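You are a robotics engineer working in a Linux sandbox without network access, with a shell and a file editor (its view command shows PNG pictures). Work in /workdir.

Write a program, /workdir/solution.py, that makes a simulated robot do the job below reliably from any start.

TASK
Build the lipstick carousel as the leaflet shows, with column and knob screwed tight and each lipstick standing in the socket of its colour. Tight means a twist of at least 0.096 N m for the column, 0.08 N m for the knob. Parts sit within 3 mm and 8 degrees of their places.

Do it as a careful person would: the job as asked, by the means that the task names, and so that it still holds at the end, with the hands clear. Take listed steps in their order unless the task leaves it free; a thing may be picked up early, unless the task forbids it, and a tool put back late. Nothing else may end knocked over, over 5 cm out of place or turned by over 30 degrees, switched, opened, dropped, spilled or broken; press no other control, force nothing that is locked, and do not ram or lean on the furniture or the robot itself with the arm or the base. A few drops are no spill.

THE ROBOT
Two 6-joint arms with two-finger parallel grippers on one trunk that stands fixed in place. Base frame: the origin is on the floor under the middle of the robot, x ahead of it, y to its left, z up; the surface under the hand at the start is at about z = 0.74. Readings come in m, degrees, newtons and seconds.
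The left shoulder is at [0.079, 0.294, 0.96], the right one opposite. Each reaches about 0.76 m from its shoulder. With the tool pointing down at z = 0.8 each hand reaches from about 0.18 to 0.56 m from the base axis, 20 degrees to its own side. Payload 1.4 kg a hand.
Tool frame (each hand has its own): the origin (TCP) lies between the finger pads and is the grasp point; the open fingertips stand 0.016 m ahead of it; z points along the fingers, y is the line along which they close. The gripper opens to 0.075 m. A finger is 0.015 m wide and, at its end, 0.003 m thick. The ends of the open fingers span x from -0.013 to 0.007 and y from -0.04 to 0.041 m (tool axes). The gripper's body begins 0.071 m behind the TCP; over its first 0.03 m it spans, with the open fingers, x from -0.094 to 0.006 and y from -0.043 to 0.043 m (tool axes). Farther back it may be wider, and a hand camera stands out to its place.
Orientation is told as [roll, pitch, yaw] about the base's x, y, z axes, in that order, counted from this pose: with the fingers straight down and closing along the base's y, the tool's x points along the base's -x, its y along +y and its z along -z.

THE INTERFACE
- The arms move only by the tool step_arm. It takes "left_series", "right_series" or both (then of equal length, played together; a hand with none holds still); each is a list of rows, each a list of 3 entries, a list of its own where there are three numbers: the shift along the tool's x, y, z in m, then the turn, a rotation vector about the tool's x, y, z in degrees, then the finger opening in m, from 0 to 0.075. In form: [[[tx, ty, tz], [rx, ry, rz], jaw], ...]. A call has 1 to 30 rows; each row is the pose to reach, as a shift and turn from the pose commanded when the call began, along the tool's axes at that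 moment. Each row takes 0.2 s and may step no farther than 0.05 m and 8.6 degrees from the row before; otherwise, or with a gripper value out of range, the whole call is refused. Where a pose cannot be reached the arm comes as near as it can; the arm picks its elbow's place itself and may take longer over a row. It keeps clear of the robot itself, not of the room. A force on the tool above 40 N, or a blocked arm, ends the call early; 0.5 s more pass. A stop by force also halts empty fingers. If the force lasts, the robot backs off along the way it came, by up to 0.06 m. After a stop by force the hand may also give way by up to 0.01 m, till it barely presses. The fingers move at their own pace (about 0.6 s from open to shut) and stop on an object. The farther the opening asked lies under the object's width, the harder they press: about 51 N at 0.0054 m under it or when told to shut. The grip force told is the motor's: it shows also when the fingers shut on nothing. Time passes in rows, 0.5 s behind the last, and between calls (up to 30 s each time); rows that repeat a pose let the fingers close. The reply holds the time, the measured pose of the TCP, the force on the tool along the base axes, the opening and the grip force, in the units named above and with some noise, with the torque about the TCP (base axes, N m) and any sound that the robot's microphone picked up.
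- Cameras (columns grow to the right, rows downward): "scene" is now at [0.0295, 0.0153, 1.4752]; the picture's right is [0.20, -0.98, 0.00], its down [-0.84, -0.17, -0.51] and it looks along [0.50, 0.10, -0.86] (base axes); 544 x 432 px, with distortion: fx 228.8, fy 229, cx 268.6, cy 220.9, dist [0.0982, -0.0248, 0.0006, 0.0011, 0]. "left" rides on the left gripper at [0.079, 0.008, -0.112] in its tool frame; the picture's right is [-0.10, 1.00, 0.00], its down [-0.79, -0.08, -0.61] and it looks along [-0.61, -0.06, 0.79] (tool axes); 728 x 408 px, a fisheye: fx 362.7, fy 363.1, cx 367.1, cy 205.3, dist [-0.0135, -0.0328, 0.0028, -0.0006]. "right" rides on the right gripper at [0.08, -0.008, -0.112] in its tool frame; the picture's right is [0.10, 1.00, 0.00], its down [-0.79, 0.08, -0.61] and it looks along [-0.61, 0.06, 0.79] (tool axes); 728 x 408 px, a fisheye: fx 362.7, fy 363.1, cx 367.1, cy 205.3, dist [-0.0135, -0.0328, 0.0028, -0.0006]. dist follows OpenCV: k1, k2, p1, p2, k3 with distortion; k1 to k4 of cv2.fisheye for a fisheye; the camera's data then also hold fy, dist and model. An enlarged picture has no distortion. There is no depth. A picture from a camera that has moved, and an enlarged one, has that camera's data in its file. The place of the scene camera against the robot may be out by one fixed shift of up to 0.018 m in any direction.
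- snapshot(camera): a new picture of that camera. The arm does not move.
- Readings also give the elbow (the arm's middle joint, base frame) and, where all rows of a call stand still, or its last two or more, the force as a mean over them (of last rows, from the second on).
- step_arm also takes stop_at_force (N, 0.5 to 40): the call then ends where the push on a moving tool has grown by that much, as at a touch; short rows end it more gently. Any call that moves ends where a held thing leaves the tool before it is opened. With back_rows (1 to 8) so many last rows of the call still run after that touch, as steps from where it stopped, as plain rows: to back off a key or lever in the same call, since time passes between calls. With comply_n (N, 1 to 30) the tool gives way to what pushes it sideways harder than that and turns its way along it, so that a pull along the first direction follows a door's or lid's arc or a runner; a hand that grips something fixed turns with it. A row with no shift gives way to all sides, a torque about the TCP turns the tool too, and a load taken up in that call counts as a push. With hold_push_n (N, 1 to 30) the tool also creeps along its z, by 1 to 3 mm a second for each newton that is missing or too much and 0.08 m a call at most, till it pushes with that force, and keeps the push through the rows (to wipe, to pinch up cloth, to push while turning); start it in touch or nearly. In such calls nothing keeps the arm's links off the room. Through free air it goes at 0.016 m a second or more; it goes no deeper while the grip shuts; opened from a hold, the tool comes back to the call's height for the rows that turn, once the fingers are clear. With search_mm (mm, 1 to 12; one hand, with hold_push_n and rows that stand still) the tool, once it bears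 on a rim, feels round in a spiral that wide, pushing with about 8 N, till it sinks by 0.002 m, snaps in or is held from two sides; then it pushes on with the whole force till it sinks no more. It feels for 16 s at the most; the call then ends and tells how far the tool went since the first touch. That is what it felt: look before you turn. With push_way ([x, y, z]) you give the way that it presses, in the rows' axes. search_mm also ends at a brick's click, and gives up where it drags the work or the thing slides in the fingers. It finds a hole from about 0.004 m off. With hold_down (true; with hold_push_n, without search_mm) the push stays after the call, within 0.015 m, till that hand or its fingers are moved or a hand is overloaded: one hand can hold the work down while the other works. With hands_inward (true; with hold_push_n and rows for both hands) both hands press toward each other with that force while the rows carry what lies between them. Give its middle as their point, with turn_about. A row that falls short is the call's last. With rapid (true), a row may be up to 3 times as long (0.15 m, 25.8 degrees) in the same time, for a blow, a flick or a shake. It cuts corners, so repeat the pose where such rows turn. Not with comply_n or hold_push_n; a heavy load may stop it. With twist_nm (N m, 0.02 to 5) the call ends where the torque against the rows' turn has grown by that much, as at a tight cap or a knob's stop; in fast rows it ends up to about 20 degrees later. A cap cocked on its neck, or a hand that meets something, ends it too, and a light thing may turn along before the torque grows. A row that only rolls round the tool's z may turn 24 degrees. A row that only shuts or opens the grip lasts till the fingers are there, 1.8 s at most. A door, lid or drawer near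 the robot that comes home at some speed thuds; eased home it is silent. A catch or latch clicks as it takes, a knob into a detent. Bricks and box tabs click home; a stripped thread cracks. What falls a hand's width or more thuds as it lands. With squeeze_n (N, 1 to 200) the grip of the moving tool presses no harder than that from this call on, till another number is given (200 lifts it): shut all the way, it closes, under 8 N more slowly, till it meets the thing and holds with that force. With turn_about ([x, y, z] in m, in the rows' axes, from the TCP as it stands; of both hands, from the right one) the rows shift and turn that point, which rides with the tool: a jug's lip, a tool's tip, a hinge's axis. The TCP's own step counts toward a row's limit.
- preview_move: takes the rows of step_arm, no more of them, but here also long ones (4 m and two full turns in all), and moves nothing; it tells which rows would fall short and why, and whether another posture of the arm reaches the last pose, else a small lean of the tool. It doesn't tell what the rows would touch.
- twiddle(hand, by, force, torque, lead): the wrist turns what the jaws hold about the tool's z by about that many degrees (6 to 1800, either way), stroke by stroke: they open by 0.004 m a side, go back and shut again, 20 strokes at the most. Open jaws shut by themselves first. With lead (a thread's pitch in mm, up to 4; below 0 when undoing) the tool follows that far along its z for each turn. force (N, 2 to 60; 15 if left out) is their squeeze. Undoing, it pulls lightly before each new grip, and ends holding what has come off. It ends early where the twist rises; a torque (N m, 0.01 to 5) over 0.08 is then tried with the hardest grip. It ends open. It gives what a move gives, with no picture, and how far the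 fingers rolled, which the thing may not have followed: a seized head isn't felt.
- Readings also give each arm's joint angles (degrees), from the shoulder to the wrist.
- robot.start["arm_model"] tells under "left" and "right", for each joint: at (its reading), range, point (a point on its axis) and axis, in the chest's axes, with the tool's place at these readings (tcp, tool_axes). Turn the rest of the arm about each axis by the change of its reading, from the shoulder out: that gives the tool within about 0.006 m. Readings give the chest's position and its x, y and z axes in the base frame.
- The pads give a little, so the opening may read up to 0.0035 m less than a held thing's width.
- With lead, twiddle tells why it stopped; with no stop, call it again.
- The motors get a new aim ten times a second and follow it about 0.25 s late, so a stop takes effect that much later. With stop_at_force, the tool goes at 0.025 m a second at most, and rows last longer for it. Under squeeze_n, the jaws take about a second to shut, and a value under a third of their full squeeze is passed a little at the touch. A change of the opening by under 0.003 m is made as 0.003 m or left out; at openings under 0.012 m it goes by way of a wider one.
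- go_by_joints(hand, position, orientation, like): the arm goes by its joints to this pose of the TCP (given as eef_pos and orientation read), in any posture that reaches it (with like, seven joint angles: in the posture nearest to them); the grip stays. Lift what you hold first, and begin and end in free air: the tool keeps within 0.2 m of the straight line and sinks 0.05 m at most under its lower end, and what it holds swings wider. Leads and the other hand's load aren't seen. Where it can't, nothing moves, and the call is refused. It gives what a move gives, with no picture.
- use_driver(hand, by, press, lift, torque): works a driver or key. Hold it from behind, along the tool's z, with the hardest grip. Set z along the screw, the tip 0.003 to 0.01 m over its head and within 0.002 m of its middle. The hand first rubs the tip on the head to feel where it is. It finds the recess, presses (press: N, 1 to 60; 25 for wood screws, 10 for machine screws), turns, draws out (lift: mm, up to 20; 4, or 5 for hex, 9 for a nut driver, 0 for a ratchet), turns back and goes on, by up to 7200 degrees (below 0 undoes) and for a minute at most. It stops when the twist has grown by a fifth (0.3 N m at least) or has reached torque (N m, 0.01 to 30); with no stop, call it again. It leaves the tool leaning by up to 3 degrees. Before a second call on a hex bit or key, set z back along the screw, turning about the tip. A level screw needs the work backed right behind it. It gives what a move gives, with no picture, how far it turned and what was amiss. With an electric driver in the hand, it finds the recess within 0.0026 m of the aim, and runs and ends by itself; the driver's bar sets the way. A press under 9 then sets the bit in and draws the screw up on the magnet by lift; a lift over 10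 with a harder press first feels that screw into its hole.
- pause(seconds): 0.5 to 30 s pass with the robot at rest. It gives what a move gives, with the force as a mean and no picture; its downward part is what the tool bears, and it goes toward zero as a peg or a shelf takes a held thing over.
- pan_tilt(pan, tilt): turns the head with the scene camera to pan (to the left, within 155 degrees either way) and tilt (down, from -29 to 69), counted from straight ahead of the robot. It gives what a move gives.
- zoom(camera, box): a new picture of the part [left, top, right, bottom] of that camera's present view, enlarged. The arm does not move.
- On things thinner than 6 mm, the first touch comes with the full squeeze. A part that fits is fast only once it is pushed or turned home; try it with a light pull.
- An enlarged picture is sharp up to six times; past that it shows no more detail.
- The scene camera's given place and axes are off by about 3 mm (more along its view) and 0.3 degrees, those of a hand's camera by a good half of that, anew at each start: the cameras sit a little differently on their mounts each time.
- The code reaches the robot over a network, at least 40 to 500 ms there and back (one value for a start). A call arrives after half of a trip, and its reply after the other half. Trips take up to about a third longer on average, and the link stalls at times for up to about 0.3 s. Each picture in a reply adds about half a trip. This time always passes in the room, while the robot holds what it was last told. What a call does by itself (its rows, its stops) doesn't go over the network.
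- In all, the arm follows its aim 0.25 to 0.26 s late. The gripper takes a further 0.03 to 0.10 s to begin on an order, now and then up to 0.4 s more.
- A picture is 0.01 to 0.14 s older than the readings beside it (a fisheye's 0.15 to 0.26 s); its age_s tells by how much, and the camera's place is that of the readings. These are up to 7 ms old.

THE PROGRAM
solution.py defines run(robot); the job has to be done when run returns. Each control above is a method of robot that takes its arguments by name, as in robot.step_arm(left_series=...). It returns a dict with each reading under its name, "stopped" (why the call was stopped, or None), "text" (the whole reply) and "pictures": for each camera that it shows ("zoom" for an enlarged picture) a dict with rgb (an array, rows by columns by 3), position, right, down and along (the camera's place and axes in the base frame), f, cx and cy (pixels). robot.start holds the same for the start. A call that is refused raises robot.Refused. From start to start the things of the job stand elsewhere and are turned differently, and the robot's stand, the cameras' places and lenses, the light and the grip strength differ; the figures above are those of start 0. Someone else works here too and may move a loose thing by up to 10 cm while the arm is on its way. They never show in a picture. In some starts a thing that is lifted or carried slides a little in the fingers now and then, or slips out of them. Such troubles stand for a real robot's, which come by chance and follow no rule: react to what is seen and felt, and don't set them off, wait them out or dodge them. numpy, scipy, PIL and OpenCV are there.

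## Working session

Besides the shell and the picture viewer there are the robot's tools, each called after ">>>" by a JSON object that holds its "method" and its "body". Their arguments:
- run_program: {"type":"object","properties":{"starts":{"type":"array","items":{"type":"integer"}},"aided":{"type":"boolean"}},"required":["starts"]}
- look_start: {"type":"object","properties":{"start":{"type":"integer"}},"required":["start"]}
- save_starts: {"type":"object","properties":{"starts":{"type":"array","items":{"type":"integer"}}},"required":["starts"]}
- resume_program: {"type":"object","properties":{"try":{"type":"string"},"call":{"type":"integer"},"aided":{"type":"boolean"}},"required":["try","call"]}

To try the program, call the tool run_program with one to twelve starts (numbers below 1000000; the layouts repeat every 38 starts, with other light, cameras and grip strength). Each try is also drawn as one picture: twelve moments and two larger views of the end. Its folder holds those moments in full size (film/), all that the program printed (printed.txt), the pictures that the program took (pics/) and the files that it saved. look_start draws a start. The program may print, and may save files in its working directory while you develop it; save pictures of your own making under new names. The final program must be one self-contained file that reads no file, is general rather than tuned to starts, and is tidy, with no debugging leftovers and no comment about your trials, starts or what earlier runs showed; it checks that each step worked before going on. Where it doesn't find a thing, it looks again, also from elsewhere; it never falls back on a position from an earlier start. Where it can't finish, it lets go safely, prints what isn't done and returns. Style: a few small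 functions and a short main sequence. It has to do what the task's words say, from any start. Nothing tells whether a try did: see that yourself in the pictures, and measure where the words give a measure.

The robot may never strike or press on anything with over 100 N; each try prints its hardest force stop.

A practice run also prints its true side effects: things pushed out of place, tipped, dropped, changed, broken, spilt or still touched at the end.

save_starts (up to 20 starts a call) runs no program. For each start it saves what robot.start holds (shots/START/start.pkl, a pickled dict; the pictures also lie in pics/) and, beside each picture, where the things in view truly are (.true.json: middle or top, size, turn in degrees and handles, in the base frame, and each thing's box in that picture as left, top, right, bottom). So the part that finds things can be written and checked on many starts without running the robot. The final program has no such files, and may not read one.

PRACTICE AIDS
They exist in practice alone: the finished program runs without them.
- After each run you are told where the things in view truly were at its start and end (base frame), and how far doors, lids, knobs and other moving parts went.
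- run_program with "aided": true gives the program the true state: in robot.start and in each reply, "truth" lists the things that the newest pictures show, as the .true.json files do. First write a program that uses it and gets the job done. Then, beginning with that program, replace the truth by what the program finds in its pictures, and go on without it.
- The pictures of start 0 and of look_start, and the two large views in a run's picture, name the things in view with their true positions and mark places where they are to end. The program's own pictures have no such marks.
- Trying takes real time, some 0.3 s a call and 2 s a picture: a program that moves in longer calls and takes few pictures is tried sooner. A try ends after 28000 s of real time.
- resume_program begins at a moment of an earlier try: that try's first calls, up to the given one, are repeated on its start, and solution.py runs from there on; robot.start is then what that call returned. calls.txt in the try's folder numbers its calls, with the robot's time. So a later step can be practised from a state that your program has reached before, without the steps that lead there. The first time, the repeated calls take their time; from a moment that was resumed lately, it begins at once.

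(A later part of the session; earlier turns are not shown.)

```bash
cd /workdir; cat src/55_grips.py src/60_bench.py src/65_search.py
```

```text
# ---------------------------------------------------------------- choosing grips

SPARE = 12 * MM
BACK = shift(z=-50 * MM)
LIFT = 35 * MM
NO_WAY = -np.inf
# Where a part may be pinched, in millimetres and degrees: the width there, from and to which
# height, from and to which turn round its axis, how far beside the axis and at how much tilt.
HOLDS = {
    "ring": [(48, 0, 8, 0, 0, 0, 50)],
    "lower": [(28, 15, 29.5, 0, 90, 0, 50)],
    "divider": [(3, 25, 60, 0, 0, 14, 70), (50, 15, 60, 90, 90, 0, 110)],
    "column": [(25, 8, 50, 0, 0, 0, 130), (10, 52, 85, 0, 0, 0, 130)],
    "upper": [(25, 6, 23.5, 0, 72, 0, 50)],
    "knob": [(27, 11.5, 24.3, 0, 0, 0, 180), (19.6, 0, 8, 0, 0, 0, 180)],
    "lipstick": [(19.4, 27, 72, 0, 0, 0, 130), (19.8, 0, 20, 0, 0, 0, 180)],
}
GRIP = np.dtype([("tool", float, (4, 4)), ("width", float), ("merit", float)])


def liking(value, least, ample, weight=1):
    """0 where a value is ample, falling as it gets less, and NO_WAY below the least."""
    return np.where(value < least, NO_WAY, weight * np.log(np.clip(value, least, ample) / ample))


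def pad_contact(tools, low, high):
    """The length of the z axis between two heights that lies well within the pads."""
    x, _, z = np.moveaxis(carry(inv(tools), np.outer(np.linspace(low, high, 80), Z)), -1, 0) / MM
    slant = np.interp(-z, -FINGER[:, 0], FINGER[:, 1])
    return ((z < 15.5) & (z > -12) & (x < 4.5) & (x > slant + 1.5)).mean(-1) * (high - low)


@functools.cache
def grips_for(kind, count=1500):
    """Many ways to pinch a part: poses of the tool in the part's frame, with their merits."""
    found, draw = [], functools.partial(RANDOM.uniform, size=count)
    for width, low, high, first, last, aside, tilt in next(HOLDS[word] for word in kind.name.split() if word in HOLDS):
        tools = (spin(Z, draw(first, last) * DEG) @ shift(z=draw(low, high) * MM) @ DOWN
                 @ spin(Y, draw(-tilt, tilt) * DEG) @ shift(draw(-1.5, 2.5) * MM, 0, draw(-13, -3) * MM))
        contact = pad_contact(tools, low * MM, high * MM)
        tools = shift(draw(-aside, aside) * MM) @ tools
        itself, width = [(kind.shape, HERE)], width * MM
        shut = room_for(gripper_balls(width + 2 * MM), tools, itself, 3 * MM)
        opened = np.minimum(*(room_for(gripper_balls(width + SPARE), tools @ shift(z=-back * MM), itself, 5 * MM)
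                              for back in (0, 15)))
        grips = np.zeros(count, GRIP)
        grips["tool"], grips["width"] = tools, width
        sight = np.hypot(*unit(carry(tools, [0.08, 0, -0.112]) - tools[:, :3, 3])[:, :2].T)
        grips["merit"] = (liking(sight + 0.15, 0, 0.55, 0.5) + liking(contact, 3.5 * MM, min(high - low - 2, 16) * MM, 2)
                          + liking(opened, 1.5 * MM, 4.5 * MM) - 0.7 * len(found))
        found.append(grips[(grips["merit"] > NO_WAY) & (shut > 0.4 * MM)])
    return np.concatenate(found)


class Access:
    """How well an arm can have each grip on a part at each of some places: merits[grip, place].

    The open hand has to come and go along its fingers, and the shut one by the rise from above.
    At first only the reach and the hand's corners are tested.
    """

    def __init__(self, arm, grips, places, things, rise):
        self.arm, self.grips, self.places, self.things, self.rise = arm, grips, places, things, rise
        tools = places @ grips["tool"][:, None]
        slant = np.arccos(np.clip(-tools[..., 2, 2], -1, 1))
        self.merits = np.where(slant < 100 * DEG, -0.5 * slant ** 2, NO_WAY)
        left = self.merits > NO_WAY
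        for way in self.ways(tools[left])[::2]:
            self.merits[left] += liking(joint_room(arm.joints(way)), 1.5 * DEG, 12 * DEG, 0.4)
        for width in set(grips["width"]):
            left = (self.merits > NO_WAY) & (grips["width"] == width)[:, None]
            self.merits[left] += liking(room_for(gripper_corners(width + SPARE), tools[left], things, 3 * MM), 0.4 * MM, 3 * MM, 0.5)

    def ways(self, tools):
        return np.stack([tools, tools @ shift(z=-22 * MM), tools @ BACK,
                         shift(z=self.rise / 2) @ tools, shift(z=self.rise) @ tools])

    def confirm(self, bonus, batch=500):
        """Tests in full the pairs that promise most, given a bonus for each grip; drops the rest."""
        promise = self.merits + bonus[:, None] + RANDOM.uniform(0, 1, self.merits.shape)
        order = np.argsort(-promise, None)[:min((promise > NO_WAY).sum(), 8 * batch)]
        confirmed = np.full(self.merits.shape, NO_WAY)
        for start in range(0, len(order), batch):
            grip, place = np.unravel_index(order[start:start + batch], promise.shape)
            for width in set(self.grips["width"][grip]):
                g, p = (index[self.grips["width"][grip] == width] for index in (grip, place))
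                confirmed[g, p] = self.merits[g, p] + self.test(self.places[p] @ self.grips["tool"][g], width)
            if (confirmed > NO_WAY).sum() > batch / 3:
                break
        self.merits = confirmed

    def test(self, tools, width):
        balls, ways = gripper_balls(width + SPARE), self.ways(tools)
        merits, left = np.full(len(tools), NO_WAY), np.arange(len(tools))
        fingers, body = 9.0, 9.0
        for way in ways:
            fingers = np.minimum(fingers, room_for(balls[balls[:, 2] > -25 * MM], way[left], self.things, 4 * MM))
            body = np.minimum(body, self.arm.room(way[left], self.things, balls[balls[:, 2] <= -25 * MM], 15 * MM))
            good = (fingers > 0.4 * MM) & (body > 3 * MM)
            left, fingers, body = left[good], fingers[good], body[good]
        merits[left] = (liking(fingers, 0.4 * MM, 4 * MM, 0.5) + liking(body, 3 * MM, 15 * MM)
                        + liking(self.arm.reach(ways[::2, left]).min(0), 1 * DEG, 3 * DEG))
        return merits


Move = collections.namedtuple("Move", "merit arm grip start goal")


def moves(arm, kind, start, goals, things, rise):
    """The best way for an arm to bring a part from a pose to each goal that it can, best first."""
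    grips = grips_for(kind)
    take = Access(arm, grips, kind.alike(start), things, LIFT)
    keep = take.merits.max(1) > NO_WAY
    if not keep.any():
        return []
    take.grips, take.merits = grips[keep], take.merits[keep]
    put = Access(arm, take.grips, goals, things, rise)
    take.confirm(take.grips["merit"] + put.merits.max(1))
    put.confirm(take.grips["merit"] + take.merits.max(1))
    merits = put.merits + (take.grips["merit"] + take.merits.max(1))[:, None]
    found = [Move(merits[grip, goal], arm, take.grips[grip], take.places[take.merits[grip].argmax()], goals[goal])
             for goal, grip in enumerate(merits.argmax(0)) if merits[grip, goal] > NO_WAY]
    return sorted(found, key=lambda move: -move.merit)
# ---------------------------------------------------------------- the work place

LOW_SPACE = (Shape().box((-235, -560, -200), (300, 560, 95)), HERE)
UNKNOWN_LEAFLET = (Shape().box((0, -400, -300), (300, 400, 0)), shift(0.115) @ SLOPE)


class Bench:
    """The robot at its table, and what it knows of the things there."""

    def __init__(self, robot):
        self.robot, self.arms = robot, [Arm(robot, "left"), Arm(robot, "right")]
        self.base, self.leaflet, self.views, self.sockets = HERE, UNKNOWN_LEAFLET, [], {}
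        self.parts = [Part(kind) for kind in [DIVIDER] * 4 + LIPSTICKS + [LOWER_TIER, UPPER_TIER, COLUMN, KNOB, RING]]
        self.parts.append(Part(FOOT, "built", np.eye(4)))

    def part(self, kind):
        """A part of this kind; if there are several, one that is not yet built in."""
        return min((part for part in self.parts if part.kind is kind), key=lambda part: part.state == "built")

    def things(self, *but):
        """All that an arm has to keep clear of."""
        things = [(BOARD, HERE), (ROOM, HERE), (STAND, self.base), self.leaflet]
        things += [(part.kind.shape, part.pose) for part in self.parts
                   if part.state in ("loose", "built") and part not in but]
        return things + [arm.body() for arm in self.arms if arm not in but]

    def hiders(self, arm, *but):
        """The things that may hide something from an arm's camera, with what it holds."""
        return self.things(arm, *but) + ([(arm.part.kind.shape, arm.held)] if arm.part else [])

    def scene_view(self, reply):
        """The scene camera's view in a reply, placed as it is told, with the robot masked out."""
        picture = reply["pictures"]["scene"]
        view = View(picture, self.base @ camera_place(picture), colour_cast(picture))
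        for arm in self.arms:
            balls = arm.body()[0].balls
            view.mask(balls[:, None, :3] + (balls[:, None, 3:] + 10 * MM) * circle(8) @ view.place[:3, :3].T, 0)
        view.mask([carry(self.base, grid([-0.08, 0.175], np.linspace(-0.43, 0.43, 5), [0.86]))], 0)
        return view

    def stand_at(self, base):
        self.base = base
        for arm in self.arms:
            arm.shoulder = base @ SHOULDERS[arm.side]

    def find_own_place(self):
        """Finds the board with the scene camera, then with each hand's camera."""
        board = find_board(self.scene_view(self.robot.start))
        for arm in self.arms:
            arm.follow([arm.q, HOME])
        for pan in (0, 30, -15):
            if board is None:
                self.arms[0].follow([self.arms[0].q, HOME + [pan * DEG, 0, 0, 0, 0, 0]])
                if "head pan, tilt" in self.robot.start:
                    self.robot.pan_tilt(pan=pan, tilt=55)
                board = find_board(self.scene_view(self.robot.snapshot(camera="scene")))
        if board is None:
            raise Trouble("the board is not to be seen")
        self.stand_at(inv(frame(Z, board[:3, 3], board[:3, 0])))
        offsets = []
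        for arm in self.arms:
            self.calibrate(arm)
            offsets.append((arm.tool - arm.shoulder @ arm.read)[:3, 3])
        self.stand_at(pose(at=0.8 * np.mean(offsets, 0)) @ self.base)

    def calibrate(self, arm):
        """Learns anew where an arm truly is, from two looks at the foot."""
        arm.calibration, seen = Calibration(arm.shoulder), []
        for _ in range(6):
            view = self.look_at([0, -0.04, 0], [arm], 0.33, self.views[-2:])
            seen.append(view.located)
            if seen[-2:] == [True, True]:
                return
            if seen[-2:] == [True, False]:
                arm.calibration = Calibration(arm.shoulder)
        raise Trouble(f"the {arm.side} camera does not find the board")

    def go(self, arm, tool):
        """Brings a tool to a pose by a way that is clear, and high if it can be."""
        for shunned, margin in (([LOW_SPACE], 22 * MM), ([], 22 * MM), ([], 12 * MM), ([], 5 * MM)):
            route = arm.route(tool, self.things(arm), shunned, margin)
            if route is not None:
                return arm.follow(route)
        raise Trouble(f"no clear way for the {arm.side} arm")

    def park(self, arm):
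        if np.abs(arm.q - HOME).max() > 12 * DEG:
            self.go(arm, arm.shoulder @ link_frames(HOME)[-1])

    def travel(self, arm, tool):
        """Like go, after the other arm has made room."""
        self.park(self.arms[arm is self.arms[0]])
        self.go(arm, tool)

    def look(self, arm):
        """A view of a hand's camera, placed by the board if that is in it.

        Loose parts that it should show and does not are lost.
        """
        view = arm.picture()
        view.arm, view.located = arm, arm.locate(view, self.hiders(arm)[2:])
        self.views = self.views[-23:] + [view]
        for part in self.parts:
            if part.state == "loose" and view.pixel_size(part.middle) < 1.1 * MM:
                if colour_share(part.kind, part.pose, [view], self.hiders(arm, part)) < 0.12:
                    part.state = "lost"
        return view

    def outlook(self, arm, target, distance, earlier):
        """The merit of the best look at a place from a new side, and the tool's pose for it."""
        around, steep = grid(np.arange(24) * 15 * DEG, np.arange(10, 56, 9) * DEG).T
        tools = pose(at=target) @ spin(Z, around) @ DOWN @ spin(Y, 26 * DEG - steep)
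        tools = tools @ pose(at=distance * spin(Y, -26 * DEG)[:3, 2] * -1 - arm.mount[:3, 3])
        tools = tools[arm.reach(tools) > 2 * DEG]
        things = self.things(*self.arms)
        tools = tools[arm.room(tools, things + [LOW_SPACE], arm.balls()) > 25 * MM]
        if not len(tools):
            return -9, None
        ways = unit(carry(tools, arm.mount[:3, 3]) - target)
        sight = clearance(target + ways[:, None] * np.linspace(0.05, 0.2, 12)[:, None], things).min(1)
        merit = 10 * sight - np.abs(np.arccos(ways[:, 2]) - 28 * DEG) - norm((arm.joints(tools) - arm.q) * STRIDES, axis=1)
        for view in earlier:
            merit -= np.exp(-(norm(ways - unit(view.place[:3, 3] - target), axis=1) / 0.4) ** 2)
        return merit.max(), tools[merit.argmax()]

    def look_at(self, target, arms=None, distance=0.27, earlier=()):
        """Takes a look at a place with the one of the arms that suits best."""
        for farther in (1, 1.2, 1.45):
            options = [(*self.outlook(arm, np.array(target), distance * farther, earlier), arm) for arm in arms or self.arms]
            _, tool, arm = max(options, key=lambda option: option[0])
            if tool is not None:
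                self.travel(arm, tool)
                return self.look(arm)
        raise Trouble("no outlook on that place")
# ---------------------------------------------------------------- keeping track of the parts

TABLE_SPACE = np.array([(-0.23, -0.54, TABLE), (0.33, 0.54, 0.076)])
SURVEY = [(-0.12, 0), (-0.12, 0.18), (-0.12, 0.36), (0.12, 0.36), (0.12, 0.18)]


def survey(bench):
    """Looks over the whole table, and finds the leaflet."""
    for arm, side in zip(bench.arms[::-1], (-1, 1)):
        for x, y in SURVEY:
            with contextlib.suppress(Trouble):
                bench.look_at([x if y else side * x, side * y, 0], [arm], 0.29)
    leaflet = find_leaflet(bench.views) if bench.leaflet is UNKNOWN_LEAFLET else None
    if leaflet is not None:
        bench.leaflet = LEAFLET, leaflet


def space_round(place, reach):
    return np.clip(place + np.outer([-1, 1], [reach, reach, 1]), TABLE_SPACE[0], TABLE_SPACE[1] + 0.11 * Z)


def best_fit(bench, kind, hull):
    """Where the recent views show a part of this kind best. Dividers are sought in the rack first."""
    hiders = bench.things(*bench.arms)
    stowed = [shift(x * MM, y * MM) for x, y in RACK if kind is DIVIDER]
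    stowed = [T for T in stowed if clearance(carry(T, [[0, 0, 0.04]]), hiders) > 5 * MM]
    for T in stowed:
        fit = fit_part(kind, [(lean, True) for lean in T @ kind.leans], bench.views, hiders + [(kind.shape, U) for U in stowed if U is not T])
        if fit and fit.sure:
            return fit
    return find_part(kind, hull, bench.views, hiders)


def search(bench, space):
    """Finds lost parts in a space from the recent views, with closer looks at those in doubt."""
    hull = Hull(bench.views, *space, bench.things(*bench.arms))
    for looks in (0, 3):
        for part in [part for part in bench.parts if part.state == "lost"]:
            fit = best_fit(bench, part.kind, hull)
            for _ in range(looks):
                if fit and not fit.sure and fit.share > 0.2:
                    middle = (fit.pose @ part.kind.middle)[:3, 3]
                    bench.look_at(middle, None, 0.22, best_views(bench.views, part.kind, fit.pose))
                    near = Hull(bench.views, *space_round(middle, 0.04 + part.kind.size), bench.things(*bench.arms))
                    fit = best_fit(bench, part.kind, near)
            if fit and fit.sure:
                part.state, part.pose, part.flat = "loose", fit.pose, fit.flat
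                hull.clear([(part.kind.shape, part.pose)])


def find_lost(bench):
    """Looks for the lost parts: first round where they were last, then all over the table."""
    for part in bench.parts:
        if part.state == "lost" and part.pose is not None:
            bench.views, place = [], part.middle * [1, 1, 0]
            for _ in range(3):
                bench.look_at(place, None, 0.3, bench.views)
            search(bench, space_round(place, 0.13 + part.kind.size))
    for _ in range(2):
        if any(part.state == "lost" for part in bench.parts):
            bench.views = []
            survey(bench)
            search(bench, TABLE_SPACE)
    for part in bench.parts:
        part.state = "missing" if part.state == "lost" else part.state


def see_part(bench, part, views, doubt, least=0.42):
    """Corrects a loose part's pose by views. Returns the share of its edges that they bear out.

    One view alone is not trusted to find a part that has moved, unless that lies flat.
    """
    kind, hiders = part.kind, bench.things(part, *bench.arms)
    near, far = (kind.doubt(part.pose, move, part.flat) for move in (doubt, 7 * MM))
    fit = max((Fit(kind.shape, T, near, views, hiders, 4 * MM, slop=0.25 * MM) for T in part.pose @ kind.leans),
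              key=lambda fit: fit.merit)
    if fit.share < (0.6 if part.flat else 0.45) and (part.flat or len(views) > 1):
        fit = track(kind, fit.pose, near, far, views, hiders)
    if fit.share < least:
        part.state = "lost"
        raise Trouble(f"the {kind.name} is not where it should be")
    part.state, part.pose = "loose", fit.pose
    return fit.share


def follow_carousel(bench, view):
    """Corrects the built parts by a view: the foot may slide, and the tiers may turn."""
    built = [part for part in bench.parts if part.state == "built"]
    plate = max((part for part in built if part.kind in (FOOT, LOWER_TIER, UPPER_TIER)), key=lambda part: part.middle[2])
    near, far = (spread([0.15 * DEG, 0.15 * DEG, 2 * DEG], [move, move, height]) for move, height in ((1.5 * MM, 0.8 * MM), (8 * MM, 0.1 * MM)))
    fit = track(plate.kind, plate.pose, near, far, [view], bench.hiders(view.arm, plate))
    if fit.share < 0.25 and fit.total > 150:
        raise Trouble("the carousel is not where it should be")
    if fit.share < 0.35 or fit.count < 30:
        return False
    change = frame(Z, [*fit.pose[:2, 3], plate.pose[2, 3]], fit.pose[:3, 0]) @ inv(plate.pose)
    level, slide = plate.pose[2, 3], pose(at=(change @ plate.pose - plate.pose)[:3, 3])
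    for part in built:
        part.pose = (change if part.pose[2, 3] >= level else slide) @ part.pose
    return True


def read_collars(bench):
    """Finds out from the colours of the collars which socket each lipstick belongs in."""
    tier, views, match = bench.part(UPPER_TIER), [], np.zeros((5, 5))
    for _ in range(5):
        view = bench.look_at(tier.middle, None, 0.2, views)
        views.append(view)
        if follow_carousel(bench, view):
            for socket, collar in enumerate(carry(tier.pose, COLLARS.reshape(-1, 3)).reshape(COLLARS.shape)):
                shown = view.shows(collar) & in_sight(view.place[:3, 3], collar + 1 * MM * Z, bench.hiders(view.arm, tier))
                for column, kind in enumerate(LIPSTICKS):
                    match[socket, column] += view.pick(view.likeness(kind.colour), view.project(collar))[shown].sum() / len(collar)
        sockets = linear_sum_assignment(-np.log(match.T + 0.01))[1]
        plain = (match.argmax(1)[sockets] == range(5)) & (match[sockets, range(5)] > 0.3)
        if len(views) > 1 and plain.sum() >= 4:
            bench.sockets = dict(zip(LIPSTICKS, SOCKETS[sockets] * MM))
            return
    raise Trouble("the colours of the collars are not plain")
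```

```bash
cd /workdir; cat src/68_planning.py src/70_handling.py src/80_main.py
```

```text
# ---------------------------------------------------------------- planning a part's way

class Seat:
    """Where a part may be put: poses told from the part that bears it, and how deep it goes in."""

    def __init__(self, base, places, depth=0.0):
        self.base, self.depth, self.rise = base, depth, max(depth + 12 * MM, 30 * MM)
        self.own_places = places.reshape(-1, 4, 4)

    @property
    def places(self):
        return self.base.pose @ self.own_places

    def nearest(self, T):
        return self.places[norm(gap(self.places, T) * np.repeat([0.03, 1], 3), axis=1).argmin()]

    def has(self, part):
        """Whether a part stands in this seat."""
        tilt, off = norm((part.pose - self.nearest(part.pose))[:3, 2:], axis=0)
        return tilt < 8 * DEG and off < 2.8 * MM


GROUND = Part(None, "built", HERE)
CAROUSEL = (Shape().tube(78, 0, 90).tube(58, 0, 183), HERE)
# On the post, in millimetres: the height at which a part comes to rest, and how far it sinks to it.
ON_POST = {RING: (16, 50), LOWER_TIER: (24, 42), COLUMN: (60, 6), UPPER_TIER: (106, 36), KNOB: (140, 2)}
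TIGHT = {COLUMN: 56 * MM, KNOB: 131 * MM}
PITCH = 1.5 * MM
DETOUR = 2.0


def free_slots(bench, divider, base, slots, depth):
    """Those of the slots that no other divider fills, as a seat."""
    others = [thing for thing in bench.things(divider) if thing[0] is DIVIDER.shape]
    free = clearance(carry(base.pose @ slots, 30 * MM * Z), others) > 10 * MM
    return Seat(base, slots[free][:, None] @ turns(360, 180), depth)


def seat_for(bench, part):
    """A part's seat in the carousel. Till the collars are read, a lipstick's is only near its true one."""
    kind = part.kind
    if kind is DIVIDER:
        return free_slots(bench, part, bench.part(LOWER_TIER), turns(360, 90) @ shift(45 * MM, 0, 5 * MM), 10 * MM)
    if kind in bench.sockets:
        return Seat(bench.part(UPPER_TIER), shift(*bench.sockets[kind], 5 * MM) @ turns(360, ROUND), 17 * MM)
    height, depth = ON_POST.get(kind, (111, 17))
    return Seat(bench.part(FOOT), shift(z=height * MM) @ turns(360, ROUND), depth * MM)


def stations(bench, part):
    """Poses in which a part can be set down safely, on free spots well within reach."""
    kind, things = part.kind, bench.things(part, *bench.arms) + [CAROUSEL]
    x, y = grid(np.arange(-0.165, 0.1, 0.015), np.arange(-0.42, 0.43, 0.015)).T
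    spots = np.column_stack([x, y, np.where(beyond_board(x, y) > 0, TABLE, 0)])[np.abs(beyond_board(x, y)) > kind.size]
    disc = np.vstack([(kind.size + 6 * MM) * share * circle(20) for share in (0.3, 0.65, 1)]) + 4 * MM * Z
    spots = spots[clearance(spots[:, None] + disc, things).min(1) > 3.5 * MM]
    room = clearance(spots + 25 * MM * Z, things[2:], kind.size + 60 * MM) + RANDOM.uniform(0, 10 * MM, len(spots))
    chosen = [spots[peaks(spots, room - 0.5 * np.abs(norm((spots - arm.shoulder[:3, 3])[:, :2], axis=1) - 0.34), 4, 0.07)]
              for arm in bench.arms]
    rests = np.concatenate([turns(360, 30) @ kind.postures[-1][0], STANDING[:kind.period == ROUND]])
    return (pose(at=np.unique(np.vstack(chosen), axis=0))[:, None] @ rests).reshape(-1, 4, 4)


def best_move(bench, part, seat):
    """The best way for one of the arms to take a part straight to a seat, or None."""
    things = bench.things(part, *bench.arms)
    found = [move for arm in bench.arms for move in moves(arm, part.kind, part.pose, seat.places, things, seat.rise)[:1]]
    return max(found, key=lambda move: move.merit, default=None)


def best_detour(bench, part, seat):
    """The first move of the best way to a seat by way of stations, with the whole way's merit."""
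    kind, things, stops = part.kind, bench.things(part, *bench.arms), stations(bench, part)
    grips, edges = RANDOM.permutation(grips_for(kind))[:300], NO_WAY
    for arm in bench.arms:
        accesses = [Access(arm, grips, kind.alike(T), things + [CAROUSEL], LIFT) for T in stops]
        for ends in ((kind.alike(part.pose), things, LIFT), (seat.places, things, seat.rise)):
            accesses.append(Access(arm, grips, *ends))
            accesses[-1].confirm(grips["merit"], 4000)
        merits = np.array([access.merits.max(1) for access in accesses]) + grips["merit"] / 2
        edges = np.maximum(edges, (merits[:, None] + merits).max(2))
    first, edges[-2] = edges[-2, :-2].copy(), NO_WAY
    rest = -dijkstra(DETOUR - edges.T, indices=len(stops) + 1)[:-2]
    found = []
    for stop in np.argsort(-first - rest)[:8]:
        move = first[stop] + rest[stop] > NO_WAY and len(found) < 3 and best_move(bench, part, Seat(GROUND, kind.alike(stops[stop])))
        if move:
            found.append(move._replace(merit=move.merit + rest[stop]))
    return max(found, key=lambda move: move.merit, default=None)


def in_the_way(bench, part):
    """Whether the finished carousel would touch a part, or hinder the hands from taking it."""
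    kind, things = part.kind, bench.things(part, *bench.arms) + [CAROUSEL]
    room = room_for(kind.skin, part.pose, [CAROUSEL], 0.1)
    if not 8 * MM < room < 0.09:
        return room < 0.09
    for arm in bench.arms:
        access = Access(arm, grips_for(kind), kind.alike(part.pose), things, LIFT)
        access.confirm(access.grips["merit"])
        if (access.merits.max(1) + access.grips["merit"]).max() > -2:
            return False
    return True


def longest_run(good):
    """The indices of the longest unbroken run of good places round a circle."""
    order = np.roll(np.arange(len(good)), -np.argmin(good))
    return max(np.split(order, np.flatnonzero(~good[order])), key=len)[1:]


def best_stroke(bench, part):
    """The arm and the grip that can turn a part farthest clockwise, and the part's poses on the way."""
    grips, places, options = grips_for(part.kind), part.pose @ turns(-360, -7.5), []
    grips = grips[(grips["width"] > 22 * MM) & (grips["tool"][:, 2, 2] < -np.cos(35 * DEG))]
    grips = RANDOM.permutation(grips)[:150]
    for arm in bench.arms:
        access = Access(arm, grips, places, bench.things(part, *bench.arms), 0)
        access.confirm(grips["merit"], access.merits.size)
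        for grip, merits in zip(grips, access.merits):
            run = longest_run(merits > -2.5)
            if len(run) > 8:
                options.append((3 * np.log(len(run)) + grip["merit"] + merits[run].mean(), arm, grip, places[run]))
    if not options:
        raise Trouble(f"no hand can turn the {part.kind.name}")
    return max(options, key=lambda option: option[0])[1:]
# ---------------------------------------------------------------- taking, putting and screwing

SQUEEZE = 40


def pinch(arm, squeeze):
    arm.jaws(0, squeeze_n=squeeze)
    if not arm.holds():
        raise Trouble("the fingers did not find the part")


def take(bench, part, move):
    """Looks at a part from close by, pinches it and lifts it."""
    arm, grip, part.pose = move.arm, move.grip["tool"], move.start
    arm.span, arm.opening = move.grip["width"], move.grip["width"] + SPARE
    bench.travel(arm, part.pose @ grip @ BACK)
    see_part(bench, part, [bench.look(arm)], 1.5 * MM)
    if arm.miss(part.pose @ grip @ BACK) > 9 * MM or any(other.state == "lost" for other in bench.parts):
        raise Trouble("things have moved")
    part.state = "lost"
    arm.move(part.pose @ grip @ shift(z=-22 * MM), 10 * MM)
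    arm.move(part.pose @ grip, 6 * MM)
    if arm.miss(part.pose @ grip) > 1.2 * MM:
        arm.move(part.pose @ grip)
    pinch(arm, SQUEEZE)
    off = gap(HERE, inv(part.pose @ grip) @ arm.tool)
    arm.part, arm.grip, part.state = part, grip @ pose(off[:3] * Y, off[3:] * (X + Z)), "held"
    arm.move(shift(z=LIFT) @ arm.tool, 8 * MM)


def see_grip(bench, arm, view):
    """Corrects the grip by a view of the held part, which may have turned and slid in the fingers."""
    tool, held = arm.tool, arm.held
    to_part = repivot((held - tool)[:3, 3])
    near, far = (to_part @ spread([stiff, turn, stiff], [move, move / 8, move], tool[:3, :3]) @ to_part.T
                 for stiff, turn, move in ((0.7 * DEG, 1.5 * DEG, 0.8 * MM), (0.3 * DEG, 8 * DEG, 3 * MM)))
    fit = track(arm.part.kind, held, near + spread(0, 0.4 * MM), far, [view], bench.things(*bench.arms), 0.15 * MM)
    arm.grip = inv(fit.pose) @ tool


def touch_down(arm, tool, drops):
    """Lowers the tool step by step from a pose till it falls behind. Returns how far it has sunk."""
    for drop in drops:
        arm.drive([shift(z=-drop) @ tool], touch=True)
        sunk = (tool - arm.tool)[2, 3]
        if sunk < drop - 2.2 * MM:
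            break
    return sunk


def feel_in(arm, mouth, depth, ways):
    """Dabs the held part on and round the mouth of its seat, given as a pose of the tool, till it
    slips in. ways are the two level directions in which to try.

    A shallow seat is told from its rim by first touching down beside it.
    """
    beside = pose(at=4 * MM * unit(np.cross(Z, (mouth - arm.shoulder)[:3, 3])) * (depth < 7 * MM)) @ mouth
    for height in (11, 7.5, 4):
        arm.move(shift(z=height * MM) @ beside, 6 * MM)
    rim = touch_down(arm, beside, np.arange(1.5, 9, 1.5) * MM) if depth < 7 * MM else 0
    row = np.arange(-10, 1)
    stir = 1.8 * MM * np.sin(2 * np.pi * row[:, None] / [5, 7])
    sunk = rim + np.interp(row, [-10, -8, 0], [-4.5, -1, 3]) * MM
    for aside in np.vstack([[0, 0], 1.5 * MM * circle(5)[[0, 2, 4, 1, 3], :2], 3 * MM * circle(3)[:, :2]]):
        lifted = shift(z=3 * MM) @ arm.tool
        arm.drive([lifted, *pose(at=(aside + stir) @ ways - np.outer(sunk, Z)) @ mouth], rest=0, touch=True)
        drops = rim + np.arange(4.5 * MM, min(depth + 3.5 * MM, 8 * MM), 3 * MM)
        if touch_down(arm, pose(at=aside @ ways) @ mouth, drops) > rim + min(0.55 * depth, 5 * MM):
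            off = (arm.tool - mouth)[:3, 3] @ ways.T @ ways - rim * Z
            arm.grip = inv(pose(at=-off) @ arm.held) @ arm.tool
            return True
    return False


def slip_in(arm, goal, depth):
    return feel_in(arm, shift(z=depth) @ goal @ arm.grip, depth, np.array([X, Y]))


def tip_in(arm, goal, depth):
    """Sets one corner of the held divider into its slot, draws it to the slot's end and rights it."""
    def tipped(end, inward, sunk, angle, aside=0.0):
        corner = shift(end * (25 - inward) * MM, aside, depth - sunk * MM)
        return goal @ corner @ spin(Y, end * angle * DEG) @ shift(-end * 25 * MM) @ arm.grip

    ends = np.array([-1, 1])
    end = ends[np.argmax(np.minimum(arm.reach(tipped(ends, 5, 0, 10)), 3 * DEG) + ends * arm.grip[0, 3] / 10)]
    if not feel_in(arm, tipped(end, 5, 0, 10), depth, np.array([goal[:3, 1], 0 * Y])):
        return False
    row = np.arange(-21, 1)
    inward, angle = np.interp(row, [-21, -17, -4, 0], [5, -3, -3, 0]), np.interp(row, [-16, -4], [10, 0])
    arm.drive(tipped(end, inward, 6, angle, 1.2 * MM * np.sin(2 * np.pi * row / 5)), rest=0, touch=True)
    return touch_down(arm, tipped(end, 0, 0, 0), [6 * MM, 8.5 * MM]) > 5.5 * MM


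def let_go(arm):
    """Lets a part come to rest between the barely opened fingers, then draws the hand back."""
    arm.jaws(arm.span + 3 * MM, rest=5)
    arm.jaws(arm.span + SPARE)
    arm.part = None
    arm.move(arm.tool @ BACK, 10 * MM)


def put(bench, arm, seat, goal):
    """Brings the held part into a seat, lets go of it and sees where it has come to rest."""
    part = arm.part
    enter = tip_in if part.kind is DIVIDER else slip_in
    for _ in range(4):
        if arm.miss(shift(z=seat.rise) @ goal @ arm.grip) > 5 * MM:
            bench.travel(arm, shift(z=seat.rise) @ goal @ arm.grip)
        view = bench.look(arm)
        follow_carousel(bench, view)
        see_grip(bench, arm, view)
        goal = seat.nearest(goal)
        if arm.miss(shift(z=seat.rise) @ goal @ arm.grip) < 12 * MM:
            if not seat.depth or enter(arm, goal, seat.depth):
                break
            arm.move(shift(z=seat.rise) @ goal @ arm.grip, 6 * MM)
    else:
        raise Trouble(f"the {part.kind.name} does not go in")
    if not seat.depth:
        arm.move(shift(z=8 * MM) @ goal @ arm.grip, 6 * MM)
    arm.move(goal @ arm.grip, 4 * MM, touch=True)
    part.state, part.pose, part.flat = "loose", goal, not seat.depth
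    let_go(arm)
    views = [bench.look(arm)]
    follow_carousel(bench, views[0])
    part.pose = seat.nearest(goal)
    if see_part(bench, part, views, 0.7 * MM, 0) < 0.65:
        part.pose = seat.nearest(goal)
        see_part(bench, part, views + [bench.look_at(part.middle, None, 0.22, views)], 0.7 * MM)


def set_down(bench, arm):
    """Puts the held part on a free spot, or a divider back in the rack."""
    part, grips = arm.part, np.array([(arm.grip, arm.span, 0)], GRIP)
    arm.move(shift(z=50 * MM) @ arm.tool, 8 * MM)
    seats = [Seat(GROUND, np.array([part.kind.alike(T) for T in stations(bench, part)]))]
    if part.kind is DIVIDER:
        seats.insert(0, free_slots(bench, part, GROUND, shift(*np.transpose(RACK) * MM), 12 * MM))
    for seat in seats:
        access = Access(arm, grips, seat.places, bench.things(*bench.arms), seat.rise)
        access.confirm(grips["merit"])
        if access.merits.max(initial=NO_WAY) > NO_WAY:
            return put(bench, arm, seat, seat.places[access.merits.argmax()])
    raise Trouble(f"there is no place to set the {part.kind.name} down")


def turn(arm, way, squeeze, press, **options):
    """Pinches at the first of these poses, turns through them pressing down, and goes back open.

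    Returns whether a twist stopped it.
    """
    if arm.miss(way[0]) > 1.5 * MM:
        arm.settle(way[0])
    pinch(arm, squeeze)
    sunk = np.minimum(np.arange(1, len(way) + 1) * 1.5 * MM, press)
    stopped = arm.drive(shift(z=-sunk) @ way, touch=True, **options)
    arm.jaws(arm.span + SPARE)
    arm.drive(way[np.argmin([arm.miss(tool) for tool in way])::-1])
    return stopped


def screw(bench, part):
    """Turns a part down its thread with a grip that slips at the end, then firmly till it is tight."""
    slack = part.pose[2, 3] - TIGHT[part.kind]
    part.pose, slack = shift(z=-slack) @ part.pose, slack + 0.5 * PITCH
    arm, grip, places = best_stroke(bench, part)
    arm.span, arm.opening = grip["width"], grip["width"] + SPARE
    bench.travel(arm, places[0] @ grip["tool"] @ BACK)
    way = inv(part.pose) @ places @ grip["tool"]
    follow_carousel(bench, bench.look(arm))
    way = part.pose @ way
    slow = np.concatenate([between(a, b, 1, 1.6 * DEG) for a, b in zip(way[:5], way[1:])])
    for _ in range(5):
        while slack > 0.05 * PITCH:
            steps = min(len(way) - 1, int(48 * slack / PITCH) + 3)
            turn(arm, shift(z=slack) @ way[:steps + 1], 15, 2 * MM)
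            slack -= PITCH * steps / 48
        if sum(turn(arm, slow, 35, 4 * MM, twist_nm=0.16) for _ in range(2)) == 2:
            break
        slack = 0.4 * PITCH
    let_go(arm)
    view = bench.look(arm)
    follow_carousel(bench, view)
    doubt = spread(0.3 * DEG, [0.5 * MM, 0.5 * MM, 3 * MM])
    height = Fit(part.kind.shape, part.pose, doubt, [view], bench.hiders(arm, part), slop=0.25 * MM).pose[2, 3]
    if slack > 0.1 * PITCH or height > TIGHT[part.kind] + 2.5 * MM:
        part.pose = shift(z=max(height - TIGHT[part.kind], 0)) @ part.pose
        raise Trouble(f"the {part.kind.name} is not tight")
# ---------------------------------------------------------------- the job

def bring(bench, part, move, seat=None):
    """Carries out a move to a seat, or else to a station."""
    take(bench, part, move)
    put(bench, move.arm, seat or Seat(GROUND, move.goal), move.goal)


def make_room(bench, part):
    """Moves a part aside if it lies too near the carousel."""
    move = part.state == "loose" and in_the_way(bench, part) and best_detour(bench, part, seat_for(bench, part))
    if move:
        bring(bench, part, move)


def build_in(bench, part):
    """Brings a part into its seat, setting it down on the way if it needs a new grip."""
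    if part.state == "missing":
        part.state = "lost"
        raise Trouble(f"the {part.kind.name} is not to be found")
    for _ in range(6):
        seat = seat_for(bench, part)
        if seat.has(part):
            part.state, part.pose = "built", frame(Z, seat.nearest(part.pose)[:3, 3], part.pose[:3, 0])
            return
        move = best_move(bench, part, seat)
        detour = (not move or move.merit < -DETOUR - 0.5) and best_detour(bench, part, seat)
        if detour and (not move or detour.merit > move.merit):
            bring(bench, part, detour)
        elif move:
            bring(bench, part, move, seat)
    raise Trouble(f"the {part.kind.name} does not get into its seat")


def check(bench, *parts):
    """Looks at the carousel from all round, and puts back those of the parts that have left their seats."""
    views = []
    for _ in range(4):
        views.append(bench.look_at(bench.part(FOOT).middle + 50 * MM * Z, None, 0.25, views))
        follow_carousel(bench, views[-1])
    for part in parts:
        if part.state == "built":
            part.state = "loose"
            see_part(bench, part, views, 0.7 * MM, 0.3)
        build_in(bench, part)


def free_hands(bench):
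    """Empties both hands; a part that has left the fingers is lost."""
    for arm in bench.arms:
        if arm.part and arm.holds():
            set_down(bench, arm)
        elif arm.part:
            arm.part.state, arm.part.pose = "lost", arm.held
        if arm.opening == 0:
            let_go(arm)


def insist(bench, step, *parts):
    """Does a step; after trouble it frees the hands, finds what is lost and tries again."""
    for attempts_left in range(7, -1, -1):
        try:
            free_hands(bench)
            find_lost(bench)
            return step(bench, *parts)
        except Trouble:
            if not attempts_left:
                raise


def steps_for(bench):
    """The leaflet's steps in their order, after making room for them."""
    ring, lower, upper, column, knob = map(bench.part, (RING, LOWER_TIER, UPPER_TIER, COLUMN, KNOB))
    dividers, lipsticks = bench.parts[:4], list(map(bench.part, LIPSTICKS))
    return ([(make_room, part) for part in (upper, column, knob, *lipsticks)]
            + [(build_in, part) for part in (ring, lower, *dividers)] + [(check, *dividers)]
            + [(build_in, column), (screw, column), (build_in, upper), (build_in, knob), (screw, knob), (read_collars,)]
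            + [(build_in, part) for part in lipsticks] + [(check, *dividers, *lipsticks)])


def run(robot):
    bench = Bench(robot)
    steps = steps_for(bench)
    try:
        bench.find_own_place()
        while steps:
            insist(bench, *steps[0])
            steps.pop(0)
    except Trouble as trouble:
        left = [f"{step.__name__.replace('_', ' ')} {part.kind.name}" for step, *parts in steps for part in parts if step is not make_room]
        print(f"Stopped because {trouble}. Not done: {', '.join(left)}.")
    with contextlib.suppress(Trouble):
        free_hands(bench)
        for arm in bench.arms:
            bench.park(arm)
```

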